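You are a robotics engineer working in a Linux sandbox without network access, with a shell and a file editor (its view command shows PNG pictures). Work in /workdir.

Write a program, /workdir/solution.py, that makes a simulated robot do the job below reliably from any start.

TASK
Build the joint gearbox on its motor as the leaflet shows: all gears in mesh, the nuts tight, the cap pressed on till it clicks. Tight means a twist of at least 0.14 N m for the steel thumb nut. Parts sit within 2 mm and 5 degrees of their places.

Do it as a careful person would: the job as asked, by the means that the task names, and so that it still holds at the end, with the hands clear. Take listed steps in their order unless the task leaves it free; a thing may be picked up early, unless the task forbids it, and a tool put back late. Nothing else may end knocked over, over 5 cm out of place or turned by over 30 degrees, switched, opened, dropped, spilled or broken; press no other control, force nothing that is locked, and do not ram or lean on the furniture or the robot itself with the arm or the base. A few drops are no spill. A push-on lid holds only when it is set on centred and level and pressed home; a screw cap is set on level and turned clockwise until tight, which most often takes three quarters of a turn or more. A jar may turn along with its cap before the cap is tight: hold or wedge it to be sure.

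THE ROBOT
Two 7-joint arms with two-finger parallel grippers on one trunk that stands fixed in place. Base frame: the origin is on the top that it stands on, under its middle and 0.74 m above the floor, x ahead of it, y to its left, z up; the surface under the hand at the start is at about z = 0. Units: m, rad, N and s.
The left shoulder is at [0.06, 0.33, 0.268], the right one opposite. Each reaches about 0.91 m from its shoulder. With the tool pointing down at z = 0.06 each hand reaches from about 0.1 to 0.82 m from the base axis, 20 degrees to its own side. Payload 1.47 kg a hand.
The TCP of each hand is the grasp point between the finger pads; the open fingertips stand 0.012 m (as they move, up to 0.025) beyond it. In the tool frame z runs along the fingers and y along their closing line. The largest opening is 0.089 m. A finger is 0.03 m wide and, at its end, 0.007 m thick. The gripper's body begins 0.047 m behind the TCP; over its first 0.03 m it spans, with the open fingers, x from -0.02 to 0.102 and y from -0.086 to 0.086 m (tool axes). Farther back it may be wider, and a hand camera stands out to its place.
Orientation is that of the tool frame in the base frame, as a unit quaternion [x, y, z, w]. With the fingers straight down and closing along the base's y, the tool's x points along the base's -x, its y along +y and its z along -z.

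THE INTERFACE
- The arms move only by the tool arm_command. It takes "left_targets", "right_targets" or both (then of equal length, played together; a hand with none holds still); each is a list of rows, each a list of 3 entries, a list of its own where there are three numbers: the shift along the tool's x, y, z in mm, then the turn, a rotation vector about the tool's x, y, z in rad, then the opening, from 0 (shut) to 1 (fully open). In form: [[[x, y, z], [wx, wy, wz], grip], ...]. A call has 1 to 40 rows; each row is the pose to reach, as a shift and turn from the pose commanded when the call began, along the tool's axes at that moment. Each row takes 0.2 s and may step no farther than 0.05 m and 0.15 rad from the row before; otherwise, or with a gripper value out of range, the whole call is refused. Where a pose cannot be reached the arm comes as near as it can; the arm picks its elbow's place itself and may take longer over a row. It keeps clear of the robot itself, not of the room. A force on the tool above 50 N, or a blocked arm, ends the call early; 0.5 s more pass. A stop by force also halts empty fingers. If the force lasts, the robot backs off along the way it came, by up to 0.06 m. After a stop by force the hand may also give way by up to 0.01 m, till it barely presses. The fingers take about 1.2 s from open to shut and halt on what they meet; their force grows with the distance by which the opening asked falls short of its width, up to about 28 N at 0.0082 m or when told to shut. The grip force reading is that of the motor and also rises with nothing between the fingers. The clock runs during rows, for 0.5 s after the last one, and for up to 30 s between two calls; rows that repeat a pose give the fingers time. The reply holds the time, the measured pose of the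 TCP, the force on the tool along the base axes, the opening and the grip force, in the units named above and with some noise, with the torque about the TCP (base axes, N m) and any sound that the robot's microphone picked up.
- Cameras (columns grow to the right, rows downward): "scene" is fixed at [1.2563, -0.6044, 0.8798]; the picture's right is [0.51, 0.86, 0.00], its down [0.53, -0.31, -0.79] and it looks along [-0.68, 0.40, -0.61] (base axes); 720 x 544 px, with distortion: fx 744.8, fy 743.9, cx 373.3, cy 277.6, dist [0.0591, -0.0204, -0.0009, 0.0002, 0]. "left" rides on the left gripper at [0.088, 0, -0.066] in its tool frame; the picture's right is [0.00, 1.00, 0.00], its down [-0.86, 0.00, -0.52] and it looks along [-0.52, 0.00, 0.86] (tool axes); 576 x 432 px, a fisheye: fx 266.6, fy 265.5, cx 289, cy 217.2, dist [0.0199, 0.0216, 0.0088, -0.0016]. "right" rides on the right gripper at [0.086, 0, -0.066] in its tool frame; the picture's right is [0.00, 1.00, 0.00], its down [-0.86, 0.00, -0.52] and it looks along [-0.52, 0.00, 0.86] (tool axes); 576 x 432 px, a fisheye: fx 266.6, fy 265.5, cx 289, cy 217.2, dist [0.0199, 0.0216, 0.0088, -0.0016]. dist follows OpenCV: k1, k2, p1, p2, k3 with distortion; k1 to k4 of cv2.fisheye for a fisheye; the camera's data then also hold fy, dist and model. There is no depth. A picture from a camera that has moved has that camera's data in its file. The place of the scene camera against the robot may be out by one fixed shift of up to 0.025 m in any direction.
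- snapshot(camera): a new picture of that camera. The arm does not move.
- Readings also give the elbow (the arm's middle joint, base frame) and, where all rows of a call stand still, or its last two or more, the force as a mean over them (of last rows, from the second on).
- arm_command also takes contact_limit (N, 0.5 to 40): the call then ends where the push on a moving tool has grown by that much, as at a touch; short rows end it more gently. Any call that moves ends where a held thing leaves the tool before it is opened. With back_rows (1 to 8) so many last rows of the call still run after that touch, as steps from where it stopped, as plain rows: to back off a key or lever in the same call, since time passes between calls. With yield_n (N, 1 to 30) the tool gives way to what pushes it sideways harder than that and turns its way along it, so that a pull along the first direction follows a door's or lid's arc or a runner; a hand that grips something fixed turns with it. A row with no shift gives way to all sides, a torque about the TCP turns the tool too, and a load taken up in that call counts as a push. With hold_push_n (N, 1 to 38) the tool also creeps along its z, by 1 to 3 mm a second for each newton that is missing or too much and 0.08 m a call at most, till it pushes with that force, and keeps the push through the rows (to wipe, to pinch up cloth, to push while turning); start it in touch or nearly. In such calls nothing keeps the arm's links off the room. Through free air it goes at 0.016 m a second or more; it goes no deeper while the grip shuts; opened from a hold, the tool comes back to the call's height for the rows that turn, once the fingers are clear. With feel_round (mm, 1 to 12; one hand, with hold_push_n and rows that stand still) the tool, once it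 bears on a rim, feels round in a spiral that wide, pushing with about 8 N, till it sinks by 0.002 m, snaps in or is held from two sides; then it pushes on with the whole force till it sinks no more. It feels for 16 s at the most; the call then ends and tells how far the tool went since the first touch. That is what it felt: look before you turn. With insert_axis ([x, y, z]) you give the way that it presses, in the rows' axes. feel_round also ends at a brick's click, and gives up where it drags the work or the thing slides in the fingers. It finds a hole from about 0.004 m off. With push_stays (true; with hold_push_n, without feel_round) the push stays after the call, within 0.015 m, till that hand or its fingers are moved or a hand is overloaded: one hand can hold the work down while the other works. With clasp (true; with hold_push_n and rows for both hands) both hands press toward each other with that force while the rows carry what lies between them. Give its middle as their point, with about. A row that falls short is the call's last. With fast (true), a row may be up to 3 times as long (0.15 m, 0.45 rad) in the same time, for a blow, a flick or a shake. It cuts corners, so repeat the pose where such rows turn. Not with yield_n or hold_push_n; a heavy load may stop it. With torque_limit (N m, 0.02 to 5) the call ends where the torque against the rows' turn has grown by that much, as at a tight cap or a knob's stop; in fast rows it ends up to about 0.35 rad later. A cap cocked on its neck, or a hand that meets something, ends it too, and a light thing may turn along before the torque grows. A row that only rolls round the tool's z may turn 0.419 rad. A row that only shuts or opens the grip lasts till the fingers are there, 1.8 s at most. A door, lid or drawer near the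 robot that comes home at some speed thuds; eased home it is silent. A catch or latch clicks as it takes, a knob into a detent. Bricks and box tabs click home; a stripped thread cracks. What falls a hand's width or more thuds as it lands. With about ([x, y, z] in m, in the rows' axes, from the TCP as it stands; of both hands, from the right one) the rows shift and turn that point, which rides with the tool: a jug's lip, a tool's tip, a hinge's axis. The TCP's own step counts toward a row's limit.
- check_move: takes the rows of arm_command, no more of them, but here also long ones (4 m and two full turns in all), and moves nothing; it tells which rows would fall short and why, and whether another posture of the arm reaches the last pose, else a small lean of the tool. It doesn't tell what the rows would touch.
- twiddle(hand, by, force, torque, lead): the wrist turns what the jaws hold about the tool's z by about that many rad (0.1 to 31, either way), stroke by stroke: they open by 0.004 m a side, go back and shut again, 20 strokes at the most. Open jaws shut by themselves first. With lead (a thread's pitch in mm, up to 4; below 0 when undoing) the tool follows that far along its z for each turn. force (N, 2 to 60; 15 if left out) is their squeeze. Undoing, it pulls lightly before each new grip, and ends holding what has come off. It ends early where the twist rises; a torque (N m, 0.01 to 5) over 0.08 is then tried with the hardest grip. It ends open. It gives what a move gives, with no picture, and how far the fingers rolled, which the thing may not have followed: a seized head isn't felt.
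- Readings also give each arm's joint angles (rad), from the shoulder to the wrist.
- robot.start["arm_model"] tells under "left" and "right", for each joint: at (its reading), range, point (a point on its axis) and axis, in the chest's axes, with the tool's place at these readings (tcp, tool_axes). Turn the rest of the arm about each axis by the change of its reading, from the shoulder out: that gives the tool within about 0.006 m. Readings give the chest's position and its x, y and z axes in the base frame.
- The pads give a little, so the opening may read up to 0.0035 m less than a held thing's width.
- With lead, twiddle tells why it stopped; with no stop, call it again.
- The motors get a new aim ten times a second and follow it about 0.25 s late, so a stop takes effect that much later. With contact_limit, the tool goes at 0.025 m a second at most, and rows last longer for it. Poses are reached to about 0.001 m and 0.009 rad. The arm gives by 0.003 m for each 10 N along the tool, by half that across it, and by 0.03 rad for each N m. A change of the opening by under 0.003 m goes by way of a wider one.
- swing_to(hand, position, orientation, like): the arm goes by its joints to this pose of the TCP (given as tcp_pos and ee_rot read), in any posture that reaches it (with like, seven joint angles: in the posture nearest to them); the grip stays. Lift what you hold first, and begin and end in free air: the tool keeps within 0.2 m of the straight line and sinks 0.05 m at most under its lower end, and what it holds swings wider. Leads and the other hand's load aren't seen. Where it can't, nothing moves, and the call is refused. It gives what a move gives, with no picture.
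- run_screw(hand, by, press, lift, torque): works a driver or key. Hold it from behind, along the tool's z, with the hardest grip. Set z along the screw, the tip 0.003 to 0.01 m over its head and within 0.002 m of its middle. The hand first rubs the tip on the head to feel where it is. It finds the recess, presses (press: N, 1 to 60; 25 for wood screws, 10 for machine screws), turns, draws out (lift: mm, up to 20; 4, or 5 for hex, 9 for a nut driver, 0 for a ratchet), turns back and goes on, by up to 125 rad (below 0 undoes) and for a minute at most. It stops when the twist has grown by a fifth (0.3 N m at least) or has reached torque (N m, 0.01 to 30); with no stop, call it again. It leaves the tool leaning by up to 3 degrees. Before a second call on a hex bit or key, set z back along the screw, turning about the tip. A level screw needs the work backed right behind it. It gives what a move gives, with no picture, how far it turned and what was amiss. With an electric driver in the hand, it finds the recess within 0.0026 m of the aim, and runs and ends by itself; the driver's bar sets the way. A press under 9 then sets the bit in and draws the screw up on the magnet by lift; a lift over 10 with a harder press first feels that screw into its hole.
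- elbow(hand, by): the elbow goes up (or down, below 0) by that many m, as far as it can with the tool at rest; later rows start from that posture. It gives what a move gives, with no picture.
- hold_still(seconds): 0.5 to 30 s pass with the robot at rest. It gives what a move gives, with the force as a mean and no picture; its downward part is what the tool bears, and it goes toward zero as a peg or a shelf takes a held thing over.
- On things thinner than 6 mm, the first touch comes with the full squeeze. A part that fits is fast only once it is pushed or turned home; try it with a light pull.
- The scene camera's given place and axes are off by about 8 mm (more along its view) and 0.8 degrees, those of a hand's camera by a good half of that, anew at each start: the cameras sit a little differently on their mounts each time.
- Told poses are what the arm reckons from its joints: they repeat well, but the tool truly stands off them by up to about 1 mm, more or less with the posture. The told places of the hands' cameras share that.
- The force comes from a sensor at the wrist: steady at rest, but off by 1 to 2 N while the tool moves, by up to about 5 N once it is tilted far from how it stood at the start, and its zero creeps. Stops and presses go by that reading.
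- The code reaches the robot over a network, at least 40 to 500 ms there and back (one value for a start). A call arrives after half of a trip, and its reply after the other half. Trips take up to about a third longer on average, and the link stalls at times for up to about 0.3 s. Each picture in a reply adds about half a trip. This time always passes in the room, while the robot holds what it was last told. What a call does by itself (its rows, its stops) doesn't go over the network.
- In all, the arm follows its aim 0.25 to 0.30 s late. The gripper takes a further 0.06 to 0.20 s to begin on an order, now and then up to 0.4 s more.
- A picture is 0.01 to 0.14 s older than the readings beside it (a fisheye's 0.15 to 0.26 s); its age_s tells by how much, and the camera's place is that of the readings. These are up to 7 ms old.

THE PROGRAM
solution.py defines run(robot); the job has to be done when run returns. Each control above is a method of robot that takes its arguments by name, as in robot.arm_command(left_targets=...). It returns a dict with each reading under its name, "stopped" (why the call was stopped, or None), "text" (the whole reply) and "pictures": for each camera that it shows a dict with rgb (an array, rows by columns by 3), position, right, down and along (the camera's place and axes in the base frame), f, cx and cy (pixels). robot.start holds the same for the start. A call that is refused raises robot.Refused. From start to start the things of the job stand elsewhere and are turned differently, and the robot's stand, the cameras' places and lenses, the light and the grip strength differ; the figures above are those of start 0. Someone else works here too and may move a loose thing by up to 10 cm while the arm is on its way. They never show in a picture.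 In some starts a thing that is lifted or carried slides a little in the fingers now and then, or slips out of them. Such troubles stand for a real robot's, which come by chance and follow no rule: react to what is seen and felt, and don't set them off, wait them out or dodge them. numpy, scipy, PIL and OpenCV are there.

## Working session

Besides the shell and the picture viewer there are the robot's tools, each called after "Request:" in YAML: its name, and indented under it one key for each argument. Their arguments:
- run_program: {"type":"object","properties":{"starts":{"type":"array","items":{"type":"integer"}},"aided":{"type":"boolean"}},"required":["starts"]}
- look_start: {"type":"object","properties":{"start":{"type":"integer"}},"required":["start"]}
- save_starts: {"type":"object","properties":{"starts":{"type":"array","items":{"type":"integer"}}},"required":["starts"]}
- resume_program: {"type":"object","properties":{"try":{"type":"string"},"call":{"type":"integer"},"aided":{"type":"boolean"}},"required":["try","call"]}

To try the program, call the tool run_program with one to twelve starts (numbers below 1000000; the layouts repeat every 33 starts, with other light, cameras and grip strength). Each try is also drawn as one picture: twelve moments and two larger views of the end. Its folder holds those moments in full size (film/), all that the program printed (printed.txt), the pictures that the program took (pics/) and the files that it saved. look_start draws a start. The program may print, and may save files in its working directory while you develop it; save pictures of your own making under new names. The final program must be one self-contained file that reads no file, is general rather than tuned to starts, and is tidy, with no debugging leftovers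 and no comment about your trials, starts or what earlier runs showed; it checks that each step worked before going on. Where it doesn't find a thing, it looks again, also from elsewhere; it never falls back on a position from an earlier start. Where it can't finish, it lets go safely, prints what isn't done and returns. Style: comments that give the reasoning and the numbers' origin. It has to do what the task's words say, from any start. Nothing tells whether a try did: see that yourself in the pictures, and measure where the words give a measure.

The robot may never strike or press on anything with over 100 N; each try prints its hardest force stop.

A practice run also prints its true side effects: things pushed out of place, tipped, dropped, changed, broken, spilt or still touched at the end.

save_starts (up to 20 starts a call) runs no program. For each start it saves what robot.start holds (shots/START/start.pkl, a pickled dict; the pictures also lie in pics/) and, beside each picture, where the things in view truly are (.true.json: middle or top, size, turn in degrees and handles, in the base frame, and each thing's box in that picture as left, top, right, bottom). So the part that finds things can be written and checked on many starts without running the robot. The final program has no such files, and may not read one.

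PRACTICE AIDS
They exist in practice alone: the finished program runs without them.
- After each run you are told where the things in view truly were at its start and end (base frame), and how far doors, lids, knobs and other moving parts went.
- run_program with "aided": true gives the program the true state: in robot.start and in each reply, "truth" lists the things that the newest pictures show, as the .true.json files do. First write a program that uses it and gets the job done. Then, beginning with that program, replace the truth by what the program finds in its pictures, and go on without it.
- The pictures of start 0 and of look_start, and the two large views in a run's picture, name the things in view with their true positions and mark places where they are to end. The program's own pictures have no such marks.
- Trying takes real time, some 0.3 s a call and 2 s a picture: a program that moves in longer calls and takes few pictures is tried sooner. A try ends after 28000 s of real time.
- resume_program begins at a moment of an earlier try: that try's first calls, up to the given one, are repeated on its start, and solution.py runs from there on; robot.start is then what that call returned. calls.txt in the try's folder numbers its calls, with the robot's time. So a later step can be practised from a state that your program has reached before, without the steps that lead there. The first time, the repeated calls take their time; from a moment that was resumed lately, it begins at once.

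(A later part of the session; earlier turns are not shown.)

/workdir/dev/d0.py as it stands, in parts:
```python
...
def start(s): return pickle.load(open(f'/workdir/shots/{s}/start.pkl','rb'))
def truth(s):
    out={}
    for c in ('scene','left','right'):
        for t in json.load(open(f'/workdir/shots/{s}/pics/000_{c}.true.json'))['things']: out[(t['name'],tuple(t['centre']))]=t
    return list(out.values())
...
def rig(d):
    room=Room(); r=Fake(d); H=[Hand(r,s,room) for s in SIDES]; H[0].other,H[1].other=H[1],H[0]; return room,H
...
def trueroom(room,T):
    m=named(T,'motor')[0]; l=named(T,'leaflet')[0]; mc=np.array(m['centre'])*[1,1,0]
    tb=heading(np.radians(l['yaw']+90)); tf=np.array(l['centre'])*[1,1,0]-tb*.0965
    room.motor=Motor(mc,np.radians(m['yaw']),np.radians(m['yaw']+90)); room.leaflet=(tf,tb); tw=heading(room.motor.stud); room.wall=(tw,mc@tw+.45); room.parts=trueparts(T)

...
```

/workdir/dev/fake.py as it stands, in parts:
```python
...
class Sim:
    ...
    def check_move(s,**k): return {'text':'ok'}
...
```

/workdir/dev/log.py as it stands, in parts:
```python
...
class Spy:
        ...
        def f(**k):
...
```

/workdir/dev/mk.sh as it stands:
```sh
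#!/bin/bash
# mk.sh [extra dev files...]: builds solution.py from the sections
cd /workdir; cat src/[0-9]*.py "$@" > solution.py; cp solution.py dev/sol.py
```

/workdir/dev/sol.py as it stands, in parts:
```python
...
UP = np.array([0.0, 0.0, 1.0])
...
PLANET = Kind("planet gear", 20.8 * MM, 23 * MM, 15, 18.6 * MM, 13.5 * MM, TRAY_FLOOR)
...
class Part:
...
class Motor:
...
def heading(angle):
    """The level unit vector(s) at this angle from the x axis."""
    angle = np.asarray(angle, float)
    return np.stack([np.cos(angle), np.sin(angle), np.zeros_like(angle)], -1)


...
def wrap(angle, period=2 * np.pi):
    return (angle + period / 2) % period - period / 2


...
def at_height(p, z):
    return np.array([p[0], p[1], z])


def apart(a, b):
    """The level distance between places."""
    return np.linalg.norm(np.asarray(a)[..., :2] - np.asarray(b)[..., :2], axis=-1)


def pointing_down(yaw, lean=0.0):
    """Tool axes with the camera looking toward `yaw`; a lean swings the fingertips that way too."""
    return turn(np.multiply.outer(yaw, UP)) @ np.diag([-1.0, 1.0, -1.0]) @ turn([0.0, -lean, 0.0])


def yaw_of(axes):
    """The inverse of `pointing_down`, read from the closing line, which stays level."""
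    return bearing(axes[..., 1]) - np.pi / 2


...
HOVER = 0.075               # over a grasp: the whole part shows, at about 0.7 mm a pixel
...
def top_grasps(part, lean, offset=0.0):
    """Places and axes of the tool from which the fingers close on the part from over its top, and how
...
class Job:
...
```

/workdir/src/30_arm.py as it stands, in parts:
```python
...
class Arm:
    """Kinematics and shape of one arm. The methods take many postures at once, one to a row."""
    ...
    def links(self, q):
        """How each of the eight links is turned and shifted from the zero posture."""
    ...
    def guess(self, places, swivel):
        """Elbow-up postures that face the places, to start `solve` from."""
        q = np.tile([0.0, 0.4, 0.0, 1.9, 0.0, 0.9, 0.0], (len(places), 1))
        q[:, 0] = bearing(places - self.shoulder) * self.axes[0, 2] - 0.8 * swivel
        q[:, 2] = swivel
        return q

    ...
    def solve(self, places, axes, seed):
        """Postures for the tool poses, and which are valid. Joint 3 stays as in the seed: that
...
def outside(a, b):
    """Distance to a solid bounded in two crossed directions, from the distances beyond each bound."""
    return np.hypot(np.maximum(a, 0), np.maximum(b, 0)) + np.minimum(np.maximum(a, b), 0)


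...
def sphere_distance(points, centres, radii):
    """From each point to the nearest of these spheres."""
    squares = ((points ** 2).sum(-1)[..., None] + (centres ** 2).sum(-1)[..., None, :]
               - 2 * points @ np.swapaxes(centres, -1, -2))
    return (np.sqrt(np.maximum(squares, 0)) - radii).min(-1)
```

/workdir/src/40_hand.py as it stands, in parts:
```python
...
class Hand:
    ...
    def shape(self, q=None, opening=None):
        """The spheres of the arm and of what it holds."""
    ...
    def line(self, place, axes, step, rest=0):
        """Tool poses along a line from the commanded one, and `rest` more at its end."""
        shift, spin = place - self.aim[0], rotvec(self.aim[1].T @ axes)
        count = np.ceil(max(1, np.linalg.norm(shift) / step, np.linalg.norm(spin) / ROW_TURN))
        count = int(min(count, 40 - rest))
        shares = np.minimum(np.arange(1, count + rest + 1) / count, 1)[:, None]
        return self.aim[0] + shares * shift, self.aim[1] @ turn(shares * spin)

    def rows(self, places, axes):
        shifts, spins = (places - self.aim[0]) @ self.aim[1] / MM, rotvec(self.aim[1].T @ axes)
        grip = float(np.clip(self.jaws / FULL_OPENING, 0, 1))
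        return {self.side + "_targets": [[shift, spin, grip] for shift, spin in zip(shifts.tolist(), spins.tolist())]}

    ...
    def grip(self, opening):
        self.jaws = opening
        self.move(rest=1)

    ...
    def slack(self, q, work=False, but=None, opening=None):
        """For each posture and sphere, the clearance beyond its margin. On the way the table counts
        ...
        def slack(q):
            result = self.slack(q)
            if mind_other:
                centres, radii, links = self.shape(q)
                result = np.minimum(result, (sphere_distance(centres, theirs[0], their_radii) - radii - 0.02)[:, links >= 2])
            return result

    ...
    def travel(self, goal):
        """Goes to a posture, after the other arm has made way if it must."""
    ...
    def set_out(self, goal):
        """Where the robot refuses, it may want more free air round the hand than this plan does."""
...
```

View /workdir/shots/26/pics/000_scene.png

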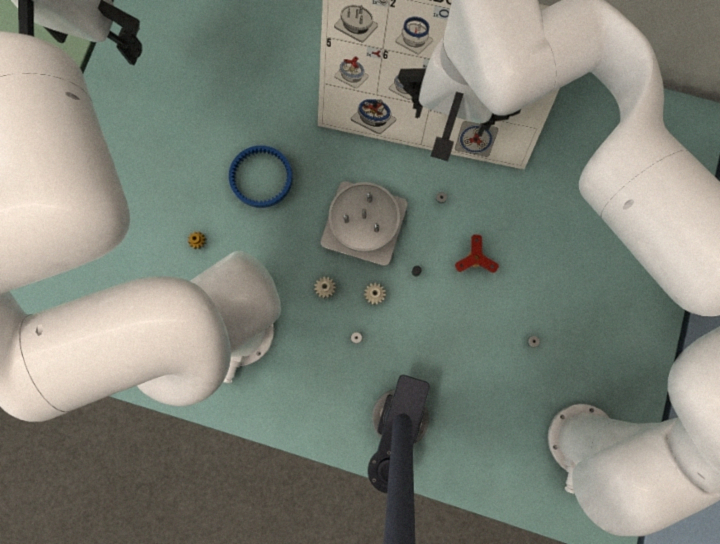

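```bash
cd /workdir; dev/mk.sh; cat > dev/g13.py <<'E'
from d0 import *
sol.note=lambda *a:None
for st,xy in ((23,(.161,.365)),(26,(.159,.332))):
    d=start(st); room,H=rig(d); trueroom(room,truth(st)); room.doubt=.003
    p=min(room.parts,key=lambda p:apart(p.place,xy)); print(st,p.kind.name,p.place,'motor',room.motor.middle); room.parts=[p]
    h=H[1]; print('dist',apart(p.place,h.arm.shoulder))
    for lean in (0,-.35,-.5,-.7,-.85,-1.,.3,.45,.6):
        places,axes,w=top_grasps(p,lean)
        for sw in (0,.6,-.6):
          for hov in (HOVER,):
            up,g1=h.arm.solve(places+UP*hov,axes,h.arm.guess(places,np.full(len(places),sw)))
            lo,g2=h.arm.solve(places,axes,up)
            s1=h.slack(up,True,None,w+.014); s2=h.slack(lo,True,p,w+.014); links=h.shape()[2]; links=links[links>=2]
            s=np.minimum(s1,s2); ok=g1&g2
            if ok.any(): print(' lean',lean,'sw',sw,*['%d:%.0f(L%d q4 %.2f)'%(np.degrees(wrap(yaw_of(axes[i]))),s[i].min()*1000,links[s[i].argmin()],up[i,3]) for i in np.flatnonzero(ok) if s[i].min()>-.03])
E
cd dev; python g13.py
```

```text
23 planet gear [0.161 0.365 0.   ] motor [0.33 0.12 0.  ]
dist 0.7023994661159703
 lean 0 sw 0
 lean 0 sw 0.6
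 lean 0 sw -0.6
 lean -0.35 sw 0 -27:-28(L6 q4 1.10) -12:-25(L7 q4 0.86)
 lean -0.35 sw 0.6 -27:-28(L6 q4 1.10) -12:-25(L7 q4 0.87)
 lean -0.35 sw -0.6
 lean -0.5 sw 0 -57:-29(L6 q4 1.52) -42:-26(L7 q4 1.37) -27:-29(L7 q4 1.16) -12:-29(L7 q4 0.83)
 lean -0.5 sw 0.6 -57:-29(L6 q4 1.55) -42:-26(L7 q4 1.39) -27:-29(L7 q4 1.18) -12:-29(L7 q4 0.85)
 lean -0.5 sw -0.6 -42:-26(L7 q4 1.33) -27:-29(L7 q4 1.12) -12:-29(L7 q4 0.79)
 lean -0.7 sw 0 -72:-24(L7 q4 1.73) -57:-26(L7 q4 1.63) -42:-28(L7 q4 1.46) -27:-30(L7 q4 1.20)
 lean -0.7 sw 0.6 -72:-24(L7 q4 1.82) -57:-26(L7 q4 1.68) -42:-28(L7 q4 1.50) -27:-30(L7 q4 1.23)
 lean -0.7 sw -0.6 -72:-24(L7 q4 1.69) -57:-26(L7 q4 1.59) -42:-28(L7 q4 1.42) -27:-30(L7 q4 1.16)
 lean -0.85 sw 0 -72:-25(L7 q4 1.75) -57:-24(L7 q4 1.67) -42:-23(L7 q4 1.49) -27:-22(L7 q4 1.21)
 lean -0.85 sw 0.6 -87:-26(L7 q4 1.96) -72:-25(L7 q4 1.78) -57:-24(L7 q4 1.72) -42:-23(L7 q4 1.54) -27:-22(L7 q4 1.25) -12:-21(L7 q4 0.67)
 lean -0.85 sw -0.6 -87:-26(L7 q4 1.77) -72:-25(L7 q4 1.76) -57:-24(L7 q4 1.66) -42:-23(L7 q4 1.47) -27:-22(L7 q4 1.18)
 lean -1.0 sw 0 -102:-30(L7 q4 2.03) -87:-26(L7 q4 1.96) -72:-22(L7 q4 1.78) -57:-17(L7 q4 1.71) -42:-13(L7 q4 1.52) -27:-9(L7 q4 1.20)
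 lean -1.0 sw 0.6 -102:-30(L7 q4 1.96) -87:-26(L7 q4 2.03) -72:-22(L7 q4 1.75) -57:-17(L7 q4 1.72) -42:-13(L7 q4 1.55) -27:-9(L7 q4 1.24)
 lean -1.0 sw -0.6 -102:-30(L7 q4 2.02) -87:-26(L7 q4 1.82) -72:-22(L7 q4 1.82) -57:-17(L7 q4 1.72) -42:-13(L7 q4 1.51) -27:-9(L7 q4 1.18)
 lean 0.3 sw 0
 lean 0.3 sw 0.6
 lean 0.3 sw -0.6
 lean 0.45 sw 0 137:-25(L7 q4 1.34) 152:-24(L7 q4 1.14) 167:-23(L7 q4 0.84)
 lean 0.45 sw 0.6 137:-25(L7 q4 1.36) 152:-24(L7 q4 1.16) 167:-23(L7 q4 0.86)
 lean 0.45 sw -0.6 152:-24(L7 q4 1.10) 167:-23(L7 q4 0.80)
 lean 0.6 sw 0 122:-19(L7 q4 1.58) 137:-14(L7 q4 1.42) 152:-10(L7 q4 1.18) 167:-7(L7 q4 0.79)
 lean 0.6 sw 0.6 122:-19(L7 q4 1.63) 137:-14(L7 q4 1.46) 152:-10(L7 q4 1.21) 167:-7(L7 q4 0.82)
 lean 0.6 sw -0.6 122:-19(L7 q4 1.54) 137:-14(L7 q4 1.38) 152:-10(L7 q4 1.15) 167:-7(L7 q4 0.75)
26 planet gear [0.159 0.332 0.   ] motor [0.33 0.17 0.  ]
dist 0.6694753318831098
 lean 0 sw 0
 lean 0 sw 0.6
 lean 0 sw -0.6
 lean -0.35 sw 0 -28:-29(L6 q4 1.36)
 lean -0.35 sw 0.6 -28:-29(L6 q4 1.37)
 lean -0.35 sw -0.6
 lean -0.5 sw 0 -59:-28(L7 q4 1.70) -44:-30(L7 q4 1.57) -28:-30(L7 q4 1.41) -14:-30(L7 q4 1.19) 0:-30(L7 q4 0.87)
 lean -0.5 sw 0.6 -59:-28(L7 q4 1.73) -44:-30(L7 q4 1.61) -28:-30(L7 q4 1.43) -14:-30(L7 q4 1.21) 0:-30(L7 q4 0.89)
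 lean -0.5 sw -0.6 -59:-28(L7 q4 1.66) -44:-30(L7 q4 1.53) -28:-30(L7 q4 1.37) -14:-30(L7 q4 1.15) 0:-30(L7 q4 0.83)
 lean -0.7 sw 0 -89:-29(L7 q4 1.90)
 lean -0.7 sw 0.6 -89:-29(L7 q4 1.90)
 lean -0.7 sw -0.6 -89:-29(L7 q4 1.87)
 lean -0.85 sw 0 -89:-30(L7 q4 2.05) -74:-29(L7 q4 1.88) -59:-28(L7 q4 1.82) -44:-27(L7 q4 1.68) -28:-27(L7 q4 1.44) -14:-26(L7 q4 1.10)
 lean -0.85 sw 0.6 -89:-30(L7 q4 2.11) -74:-29(L7 q4 1.87) -59:-28(L7 q4 1.86) -44:-27(L7 q4 1.72) -28:-27(L7 q4 1.49) -14:-26(L7 q4 1.13)
 lean -0.85 sw -0.6 -89:-30(L7 q4 1.88) -74:-29(L7 q4 1.90) -59:-28(L7 q4 1.82) -44:-27(L7 q4 1.66) -28:-27(L7 q4 1.42) -14:-26(L7 q4 1.06)
 lean -1.0 sw 0 -104:-30(L7 q4 2.15) -89:-26(L7 q4 2.13) -74:-22(L7 q4 1.92) -59:-18(L7 q4 1.86) -44:-15(L7 q4 1.70) -28:-12(L7 q4 1.44) -14:-11(L7 q4 1.03)
 lean -1.0 sw 0.6 -104:-30(L7 q4 2.10) -89:-26(L7 q4 2.16) -74:-22(L7 q4 1.87) -59:-18(L7 q4 1.86) -44:-15(L7 q4 1.73) -28:-12(L7 q4 1.48) -14:-11(L7 q4 1.07)
 lean -1.0 sw -0.6 -104:-30(L7 q4 2.16) -89:-26(L7 q4 1.94) -74:-22(L7 q4 1.96) -59:-18(L7 q4 1.87) -44:-15(L7 q4 1.69) -28:-12(L7 q4 1.42) -14:-11(L7 q4 1.01)
 lean 0.3 sw 0
 lean 0.3 sw 0.6
 lean 0.3 sw -0.6
 lean 0.45 sw 0 136:-29(L7 q4 1.55) 150:-28(L7 q4 1.39) 165:-28(L7 q4 1.19) -179:-28(L7 q4 0.92)
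 lean 0.45 sw 0.6 136:-29(L7 q4 1.57) 150:-28(L7 q4 1.42) 165:-28(L7 q4 1.21) -179:-28(L7 q4 0.94)
 lean 0.45 sw -0.6 136:-29(L7 q4 1.51) 150:-28(L7 q4 1.36) 165:-28(L7 q4 1.16) -179:-28(L7 q4 0.88)
 lean 0.6 sw 0 106:-24(L7 q4 1.84) 121:-20(L7 q4 1.75) 136:-16(L7 q4 1.62) 150:-13(L7 q4 1.43) 165:-11(L7 q4 1.17) -179:-10(L7 q4 0.76)
 lean 0.6 sw 0.6 106:-24(L7 q4 1.91) 121:-20(L7 q4 1.80) 136:-16(L7 q4 1.66) 150:-13(L7 q4 1.46) 165:-11(L7 q4 1.20) -179:-10(L7 q4 0.78)
 lean 0.6 sw -0.6 106:-24(L7 q4 1.80) 121:-20(L7 q4 1.71) 136:-16(L7 q4 1.58) 150:-13(L7 q4 1.39) 165:-11(L7 q4 1.13) -179:-10(L7 q4 0.72)
```

```bash
cd /workdir; grep -h -o "check_move.*" runs/032_start26/calls.txt | head -3; head -c 1500 runs/032_start26/calls.txt; cat dev/log.py; cat dev/d0.py; cat > /tmp/e4.py <<'E'

def run(robot):
    np.set_printoptions(precision=2, suppress=True, linewidth=200)
    global note
    note = lambda *a: None
    job = Job(robot); room = job.room; T = robot.start["truth"]
    m = [t for t in T if "motor" in t["name"]][0]; l = [t for t in T if "leaflet" in t["name"]][0]
    mc = np.array(m["centre"]) * [1, 1, 0]; tb = heading(np.radians(l["yaw"] + 90))
    room.motor = Motor(mc, np.radians(m["yaw"]), 0.); room.leaflet = (np.array(l["centre"]) * [1, 1, 0] - tb * .0965, tb); tw = heading(np.radians(m["yaw"] + 90)); room.wall = (tw, mc @ tw + .45); room.doubt = .003
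    p = Part(PLANET, np.array([.159, .332, 0]) if mc[1] > .15 else np.array([.161, .365, 0]), 0.); room.parts = [p]
    for h in job.hands: h.grip(.0326)
    L, R = job.hands
    Arm.root_distance = lambda self, points: np.minimum(np.hypot(apart(points, self.shoulder), points[..., 2]) - 0.07, outside(apart(points, self.shoulder), points[..., 2] - self.shoulder[2]) - 0.05)
    out = open("res.txt", "w")
    for face in (75, 120):
        pl = at_height(L.arm.shoulder, .44) + heading(np.radians(face)) * .28
        q, g = L.arm.solve(pl[None], pointing_down(np.radians([face + 180.])), L.arm.guess(pl[None], np.zeros(1)))
        L.travel(q[0])
        pl = np.array([.30, .2, .2]); q, g = R.arm.solve(pl[None], pointing_down(np.radians([-60.])), R.arm.guess(pl[None], np.zeros(1)))
        R.set_out(q[0])
        theirs, tr, _ = L.shape()
        for lean in (0, -.35, -.7, -1., .6):
            places, axes, w = top_grasps(p, lean)
            for hov in (0, HOVER):
                up, g1 = R.arm.solve(places + UP * hov, axes, R.arm.guess(places, np.zeros(len(places))))
                s = R.slack(up, True, p, w + .014).min(1)
                c, r, links = R.shape(up); o = (sphere_distance(c, theirs[0], tr) - r).min(1)
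                for i in np.flatnonzero(g1 & (s > -.004))[::2]:
                    t = robot.check_move(**R.rows(*R.line(places[i] + UP * hov, axes[i], 0.05)))["text"]
                    print(face, "lean %.2f hov %.0f yaw %d slack %.0f other %.0f" % (lean, hov * 1000, np.degrees(wrap(yaw_of(axes[i]))), s[i] * 1000, o[i] * 1000), t[:230], file=out)
E
dev/mk.sh /tmp/e4.py
```

```text
check_move
check_move
check_move
1 1.9 s arm_command
2 3.7 s arm_command
3 5.2 s swing_to
4 6.1 s arm_command
5 9.7 s swing_to
6 10.6 s arm_command
7 14.2 s swing_to
8 16.4 s swing_to
9 17.2 s arm_command
10 19.6 s swing_to
11 20.4 s arm_command
12 24.1 s swing_to
13 24.9 s arm_command
14 25.9 s arm_command
15 28.0 s swing_to
16 29.0 s arm_command
17 30.0 s arm_command
18 35.2 s swing_to
19 37.2 s swing_to
20 39.1 s swing_to
21 41.0 s swing_to
22 41.1 s check_move
23 42.1 s swing_to
24 42.2 s check_move
25 47.0 s swing_to
26 49.5 s swing_to
27 52.0 s swing_to
28 53.6 s swing_to
29 53.7 s check_move
30 54.8 s swing_to
31 54.8 s check_move
32 57.2 s swing_to
33 59.6 s swing_to
34 59.6 s check_move
35 60.6 s swing_to
36 60.7 s check_move
37 62.1 s arm_command
38 63.6 s arm_command
39 65.3 s swing_to
40 66.8 s swing_to
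41 66.9 s check_move
42 67.9 s swing_to
43 68.0 s check_move


# ---- development only ----
import pickle, time, traceback
LOG = []; STATE = {"t": 0, "job": None, "last": {}}
np.set_printoptions(precision=1, suppress=True, linewidth=200)
def note(*a):
    if a[0] == "TROUBLE":
        j = STATE["job"]; r = j.room
        STATE.setdefault("troubles", []).append(dict(t=STATE["t"], pic=len(LOG), last=STATE["last"], motor=r.motor and vars(r.motor), leaflet=r.leaflet, wall=r.wall, doubt=r.doubt,
            parts=[(p.kind.name, p.pose, p.trust) for p in r.parts], trace=traceback.format_exc()))
    with open("notes.txt", "a") as f: print("t%.0f" % STATE["t"], *[("%.2f" % x if isinstance(x, (float, np.floating)) else x) for x in a], file=f)
class Spy:
    def __init__(s, robot): s.r = robot; s.start = robot.start; s.Refused = robot.Refused
    def __getattr__(s, name):
        def f(**k):
            o = getattr(s.r, name)(**k)
            if "t" in o: STATE["t"] = o["t"]; STATE["last"] = {a: b for a, b in o.items() if a not in ("pictures", "truth")}
            if (o.get("stopped") and "changed by as much" not in o["stopped"]) or o.get("heard") or any("reach," in a for a in o): note("   <", name, (o.get("stopped") or "")[:80], o.get("heard", ""), [b[:100] for a, b in o.items() if "reach," in a] or "")
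            if name == "snapshot":
                p = dict(o["pictures"][k["camera"]]); p["rgb"] = cv2.imencode(".png", p["rgb"])[1]
                job = STATE["job"]; h = [h for h in job.hands if h.side == k["camera"]]; h = h[0] if h else None
                held = h and h.held and (h.held.kind.name, h.held.place.copy(), h.held.axes.copy())
                LOG.append(dict(cam=k["camera"], pic=p, last=STATE["last"], truth=o.get("truth"), mount=h and h.mount.copy(), held=held,
                                who=[fr.name for fr in traceback.extract_stack()[-5:-1]]))
                for t in o.get("truth") or []:
                    if "leaflet" not in t["name"] and t["tilt"] > 3 and (t["name"], t["tilt"]) not in STATE.setdefault("tilts", set()):
                        STATE["tilts"].add((t["name"], t["tilt"])); note("   TILTED", len(LOG) - 1, t["name"], t["centre"], t["tilt"])
            return o
        return f
_run, _init = run, Job.__init__
def _init2(self, robot): _init(self, robot); STATE["job"] = self
Job.__init__ = _init2
def run(robot):
    t0 = time.time()
    try: _run(Spy(robot))
    finally:
        pickle.dump(dict(start={k: v for k, v in robot.start.items() if k != "pictures"}, startpics=robot.start["pictures"], log=LOG, troubles=STATE.get('troubles')), open("log.pkl", "wb"))
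        note("END built", len(STATE["job"].built), "real %.0f s" % (time.time() - t0), "pics", len(LOG))
import sys,pickle,json,time; sys.path.insert(0,'/workdir/dev')
from sol import *
import sol
np.set_printoptions(precision=3,suppress=True,linewidth=190)
def start(s): return pickle.load(open(f'/workdir/shots/{s}/start.pkl','rb'))
def truth(s):
    out={}
    for c in ('scene','left','right'):
        for t in json.load(open(f'/workdir/shots/{s}/pics/000_{c}.true.json'))['things']: out[(t['name'],tuple(t['centre']))]=t
    return list(out.values())
def named(T,n): return [t for t in T if n in t['name']]
def save(name,rgb): cv2.imwrite(f'/workdir/pics/{name}.png',np.ascontiguousarray(rgb[...,::-1]))
def grid(ims,cols):
    ims=[np.dstack([i]*3) if i.ndim==2 else i for i in ims]
    h=max(i.shape[0] for i in ims);w=max(i.shape[1] for i in ims)
    W=np.zeros((h*((len(ims)+cols-1)//cols),w*cols,3),np.uint8)
    for k,i in enumerate(ims): W[k//cols*h:k//cols*h+i.shape[0],k%cols*w:k%cols*w+i.shape[1]]=i
    return W
def u8(a): return np.clip(a,0,255).astype(np.uint8)
class Fake:
    class Refused(Exception): pass
    def __init__(s,d): s.start=d
def rig(d):
    room=Room(); r=Fake(d); H=[Hand(r,s,room) for s in SIDES]; H[0].other,H[1].other=H[1],H[0]; return room,H
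def startviews(d,H): return [H[0].view(d['pictures']['scene'],False)]+[h.view(d['pictures'][h.side]) for h in H]
def overlay(v,pieces=(),pose=None,sc=1,box=None,gain=1.2,mask=True):
    im=v.rgb.astype(np.float32)*gain
    if mask: im[~v.known]=im[~v.known]*.6+[60,0,60]
    if box is None: box=(0,0,im.shape[1],im.shape[0])
    im=u8(cv2.resize(im[box[1]:box[3],box[0]:box[2]],None,fx=sc,fy=sc,interpolation=cv2.INTER_CUBIC))
    for item in pieces:
        o=item[1]; p=item[2] if len(item)>2 else pose
        for u in (v.pixels(placed(v,o,np.array([p],float))[0][0])-box[:2]+.5)*sc-.5: cv2.circle(im,(int(round(u[0])),int(round(u[1]))),1,(0,255,0) if sc>1.5 else (255,255,0),-1)
    return im

def logviews(run,s=0,idx=None,mount=None):
    """views of an old experiment log, with a rig of that start"""
    d=start(s); room,H=rig(d); out=[]
    for i,(tag,c,o,last) in enumerate(pickle.load(open(f'/workdir/runs/{run}/log.pkl','rb'))):
        if idx is not None and i not in idx: continue
        for h in H: h.read(last)
        h=H[1] if c=='right' else H[0]
        if mount is not None and c=='right': h.mount=mount(h) if callable(mount) else mount
        v=h.view(o['pictures'][c],c!='scene'); v.tag=tag; v.truth=o.get('truth'); v.toolpose=(h.place,h.axes,h.width); out.append(v)
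    return room,H,out
KN={'ring':RING,'planet':PLANET,'sun':SUN,'carrier':CARRIER,'nut':NUT,'cap':CAP}
def trueparts(T):
    out=[]
    for t in T:
        for n,k in KN.items():
            if n in t['name'] and 'block' not in t['name']: out.append(Part(k,np.array(t['centre'][:2]+[t['foot_top_z'][0]]),np.radians(t['yaw']+(90 if k is CARRIER else 0)))); break
    return out
def trueroom(room,T):
    m=named(T,'motor')[0]; l=named(T,'leaflet')[0]; mc=np.array(m['centre'])*[1,1,0]
    tb=heading(np.radians(l['yaw']+90)); tf=np.array(l['centre'])*[1,1,0]-tb*.0965
    room.motor=Motor(mc,np.radians(m['yaw']),np.radians(m['yaw']+90)); room.leaflet=(tf,tb); tw=heading(room.motor.stud); room.wall=(tw,mc@tw+.45); room.parts=trueparts(T)

def runviews(run,idx=None):
    """views of a logged run (dev/log.py)"""
    D=pickle.load(open(f'/workdir/runs/{run}/log.pkl','rb')); s=int(run.split('start')[1])
    d=dict(D['start']); d['pictures']=D.get('startpics') or start(s%33 if s>36 else s)['pictures']
    room,H=rig(d); out=[]
    for i,e in enumerate(D['log']):
        if idx is not None and i not in idx: continue
        for h in H: h.read(e['last']); h.jaws=0
        c=e['cam']; h=H[1] if c=='right' else H[0]
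        if e['mount'] is not None: h.mount=e['mount']
        p=dict(e['pic']); p['rgb']=cv2.imdecode(p['rgb'],1)
        v=h.view(p,c!='scene'); v.i=i; v.truth=e['truth']; v.tool=(h.place,h.axes,h.width); v.who=e['who']; v.cam=c
        v.held=e['held'] and Hold([k for k in COUNTS if k.name==e['held'][0]][0],*e['held'][1:3]); out.append(v)
    return room,H,out
```

Request:
run_program:
  starts: [26]
  aided: true

```text
start 26: the program ran to its end; ended at 19 s after 47 calls; force stops 0; side effects: none; picture: runs/033_start26/film.png
truly, at the start (base frame, m): ring gear middle [0.359, 0.391, 0.009], turned -172.0 degrees; planet gear middle [0.159, 0.332, 0.012], turned 31.0 degrees; planet gear middle [0.187, 0.204, 0.012], turned -26.0 degrees; planet gear middle [0.203, 0.11, 0.012], turned 88.0 degrees; sun gear middle [0.202, 0.466, 0.012], turned -58.0 degrees; carrier plate middle [0.333, -0.054, 0.017], turned -74.0 degrees; steel thumb nut middle [0.113, 0.118, 0.007], turned 168.0 degrees; steel thumb nut middle [0.424, 0.041, 0.007], turned -22.0 degrees; steel thumb nut middle [0.205, -0.2, 0.007], turned 32.0 degrees; shaft cap middle [0.269, 0.046, 0.011], turned 151.0 degrees; gearbox leaflet middle [0.608, 0.117, 0.133], turned -85.0 degrees; joint motor middle [0.33, 0.17, 0.047], turned -90.0 degrees; round wooden block middle [0.326, -0.056, 0.007], turned -176.0 degrees
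truly, at the end (base frame, m): ring gear middle [0.359, 0.391, 0.009], turned -172.0 degrees; planet gear middle [0.159, 0.332, 0.012], turned 31.0 degrees; planet gear middle [0.187, 0.204, 0.012], turned -26.0 degrees; planet gear middle [0.203, 0.11, 0.012], turned 88.0 degrees; sun gear middle [0.202, 0.466, 0.012], turned -58.0 degrees; carrier plate middle [0.333, -0.054, 0.017], turned -74.0 degrees; steel thumb nut middle [0.113, 0.118, 0.007], turned 168.0 degrees; steel thumb nut middle [0.424, 0.041, 0.007], turned -22.0 degrees; steel thumb nut middle [0.205, -0.2, 0.007], turned 32.0 degrees; shaft cap middle [0.269, 0.046, 0.011], turned 151.0 degrees; joint motor middle [0.33, 0.17, 0.047], turned -90.0 degrees; round wooden block middle [0.326, -0.056, 0.007], turned -176.0 degrees; gearbox leaflet middle [0.608, 0.117, 0.133], turned -85.0 degrees
```

```bash
cd /workdir; cat runs/033_start26/res.txt | cut -c1-260
```

```text
75 lean -0.35 hov 0 yaw -59 slack 2 other -9 right hand would fall short: row 4, 5 (row 4: the arm would meet the other arm; short by 0.022 m and 0.035 rad; no clear posture reaches the last pose from here)
75 lean -0.35 hov 75 yaw -59 slack 2 other -31 right hand would fall short: row 2, 3, 4, 5 (row 2: the arm would meet the other arm; short by 0.008 m and 0.017 rad; no clear posture reaches the last pose from here)
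75 lean -0.70 hov 0 yaw 0 slack 8 other 15 right hand would fall short: row 3, 4, 5, 6, 7, 8, 9 (row 3: the arm would meet the other arm; short by 0.012 m and 0.07 rad; no clear posture reaches the last pose from here)
75 lean -0.70 hov 0 yaw -59 slack 7 other 11 right hand would fall short: row 3, 4, 5 (row 3: the arm would meet the other arm; short by 0.036 m and 0.105 rad; no clear posture reaches the last pose from here)
75 lean -0.70 hov 0 yaw -30 slack 9 other 13 right hand would fall short: row 3, 4, 5, 6, 7 (row 3: the arm would meet the other arm; short by 0.023 m and 0.087 rad; no clear posture reaches the last pose from here)
75 lean -0.70 hov 75 yaw 0 slack 8 other -20 right hand would fall short: row 3, 4, 5, 6, 7, 8, 9 (row 3: the arm would meet the other arm; short by 0.009 m and 0.052 rad; no clear posture reaches the last pose from here)
75 lean -0.70 hov 75 yaw -59 slack 15 other -11 right hand would fall short: row 3, 4, 5 (row 3: the arm would meet the other arm; short by 0.037 m and 0.122 rad; no clear posture reaches the last pose from here)
75 lean -0.70 hov 75 yaw -30 slack 10 other -16 right hand would fall short: row 3, 4, 5, 6, 7 (row 3: the arm would meet the other arm; short by 0.017 m and 0.07 rad; no clear posture reaches the last pose from here)
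75 lean -1.00 hov 0 yaw -90 slack 1 other 5 right hand would fall short: row 8 (row 8: the arm would meet the robot's body; short by 0.027 m and 0.122 rad; no clear posture reaches the last pose from here)
75 lean -1.00 hov 0 yaw -59 slack 4 other 14 right hand would fall short: row 8 (row 8: the arm would meet the robot's body; short by 0.02 m and 0.087 rad; no clear posture reaches the last pose from here)
75 lean -1.00 hov 0 yaw -15 slack 19 other 24 right hand would fall short: row 9 (row 9: the arm would meet the robot's body; short by 0.003 m and 0.017 rad; no clear posture reaches the last pose from here; it does with the tool turned by [-0.07, -0.244, 0.0]
75 lean -1.00 hov 75 yaw -90 slack 1 other -20 right hand would fall short: row 5, 6, 7, 8 (row 5: the arm would meet the other arm; short by 0.02 m and 0.105 rad; no clear posture reaches the last pose from here)
75 lean -1.00 hov 75 yaw -59 slack 22 other -11 right hand would fall short: row 5, 6, 7, 8 (row 5: the arm would meet the other arm; short by 0.02 m and 0.105 rad; no clear posture reaches the last pose from here; it does with the tool turned by [0.227, 0.14,
75 lean -1.00 hov 75 yaw -30 slack 27 other -3 right hand would fall short: row 5, 6, 7, 8 (row 5: the arm would meet the other arm; short by 0.022 m and 0.122 rad; no clear posture reaches the last pose from here; it does with the tool turned by [0.0, 0.209, 
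75 lean 0.60 hov 0 yaw 104 slack 2 other 4 right hand would fall short: row 3, 4, 5, 6, 7, 8, 9, 10, 11, 12, 13, 14, 15, 16, 17, 18, 19, 20, 21 (row 3: the arm would meet the other arm; short by 0.004 m and 0.052 rad; no clear posture reaches the last pose fro
75 lean 0.60 hov 0 yaw 135 slack 5 other 9 right hand would fall short: row 20, 21 (row 20: the arm would meet the robot's body; short by 0.009 m and 0.105 rad; no clear posture reaches the last pose from here)
75 lean 0.60 hov 0 yaw 164 slack 11 other 15 right hand would fall short: row 18 (row 18: the arm would meet the robot's body; short by 0.01 m and 0.105 rad; no clear posture reaches the last pose from here)
75 lean 0.60 hov 75 yaw 104 slack 2 other -18 right hand would fall short: row 3, 4, 5, 6, 7, 8, 9, 10, 11, 12, 13, 14, 15, 16, 17, 18, 19, 20, 21 (row 3: the arm would meet the other arm; short by 0.005 m and 0.07 rad; no clear posture reaches the last pose f
75 lean 0.60 hov 75 yaw 135 slack 19 other -8 right hand would fall short: row 17, 18, 19, 20, 21 (row 17: the arm would meet the other arm; short by 0.007 m and 0.105 rad; no clear posture reaches the last pose from here)
75 lean 0.60 hov 75 yaw 164 slack 24 other 0 right hand would fall short: row 14, 15, 16, 17, 18 (row 14: the arm would meet the other arm; short by 0.005 m and 0.052 rad; no clear posture reaches the last pose from here; it does with the tool turned by [0.07,
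120 lean -0.35 hov 0 yaw -59 slack 2 other 4 right hand would fall short: row 4, 5 (row 4: the arm would meet the other arm; short by 0.014 m and 0.017 rad; no clear posture reaches the last pose from here)
120 lean -0.35 hov 75 yaw -59 slack 2 other -15 right hand would fall short: row 3, 4, 5 (row 3: the arm would meet the other arm; short by 0.042 m and 0.07 rad; no clear posture reaches the last pose from here)
120 lean -0.70 hov 0 yaw 0 slack 8 other 15 right hand would fall short: row 9 (row 9: the arm would meet the robot's body; short by 0.005 m and 0.017 rad; no clear posture reaches the last pose from here)
120 lean -0.70 hov 0 yaw -59 slack 7 other 11 right hand would fall short: row 5 (row 5: the arm would meet the robot's body; short by 0.026 m and 0.07 rad; no clear posture reaches the last pose from here)
120 lean -0.70 hov 0 yaw -30 slack 9 other 13 right hand would fall short: row 7 (row 7: the arm would meet the robot's body; short by 0.019 m and 0.07 rad; no clear posture reaches the last pose from here)
120 lean -0.70 hov 75 yaw 0 slack 8 other -17 right hand would fall short: row 5, 6, 7, 8, 9 (row 5: the arm would meet the other arm; short by 0.014 m and 0.087 rad; no clear posture reaches the last pose from here; it does with the tool turned by [0.279, 0.3
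120 lean -0.70 hov 75 yaw -59 slack 15 other -19 right hand would fall short: row 3, 4, 5 (row 3: the arm would meet the other arm; short by 0.017 m and 0.052 rad; no clear posture reaches the last pose from here)
120 lean -0.70 hov 75 yaw -30 slack 10 other -19 right hand would fall short: row 4, 5, 6, 7 (row 4: the arm would meet the other arm; short by 0.01 m and 0.035 rad; no clear posture reaches the last pose from here)
120 lean -1.00 hov 0 yaw -90 slack 1 other 5 right hand would fall short: row 8 (row 8: the arm would meet the robot's body; short by 0.027 m and 0.122 rad; no clear posture reaches the last pose from here)
120 lean -1.00 hov 0 yaw -59 slack 4 other 14 right hand would fall short: row 8 (row 8: the arm would meet the robot's body; short by 0.02 m and 0.087 rad; no clear posture reaches the last pose from here)
120 lean -1.00 hov 0 yaw -15 slack 19 other 24 right hand would fall short: row 9 (row 9: the arm would meet the robot's body; short by 0.003 m and 0.017 rad; no clear posture reaches the last pose from here; it does with the tool turned by [-0.07, -0.244, 0.0
120 lean -1.00 hov 75 yaw -90 slack 1 other 4 right hand would fall short: row 8 (row 8: the arm would meet the robot's body; short by 0.008 m and 0.052 rad; no clear posture reaches the last pose from here)
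120 lean -1.00 hov 75 yaw -59 slack 22 other 12 right hand would fall short: row 8 (row 8: the arm would meet the robot's body; short by 0.003 m and 0.017 rad; no clear posture reaches the last pose from here; it does with the tool turned by [0.227, 0.14, 0.0]
120 lean -1.00 hov 75 yaw -30 slack 27 other 12 every row is in reach
120 lean 0.60 hov 0 yaw 104 slack 2 other 4 right hand would fall short: row 18, 19, 20, 21 (row 18: the arm would meet the robot's body; short by 0.009 m and 0.105 rad; no clear posture reaches the last pose from here)
120 lean 0.60 hov 0 yaw 135 slack 5 other 9 right hand would fall short: row 20, 21 (row 20: the arm would meet the robot's body; short by 0.009 m and 0.105 rad; no clear posture reaches the last pose from here)
120 lean 0.60 hov 0 yaw 164 slack 11 other 15 right hand would fall short: row 18 (row 18: the arm would meet the robot's body; short by 0.01 m and 0.105 rad; no clear posture reaches the last pose from here)
120 lean 0.60 hov 75 yaw 104 slack 2 other 5 right hand would fall short: row 19, 20, 21 (row 19: the arm would meet the other arm; short by 0.011 m and 0.14 rad; no clear posture reaches the last pose from here)
120 lean 0.60 hov 75 yaw 135 slack 19 other 12 right hand would fall short: row 21 (row 21: the arm would meet the robot's body; short by 0.005 m and 0.07 rad; no clear posture reaches the last pose from here)
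120 lean 0.60 hov 75 yaw 164 slack 24 other 10 every row is in reach
```

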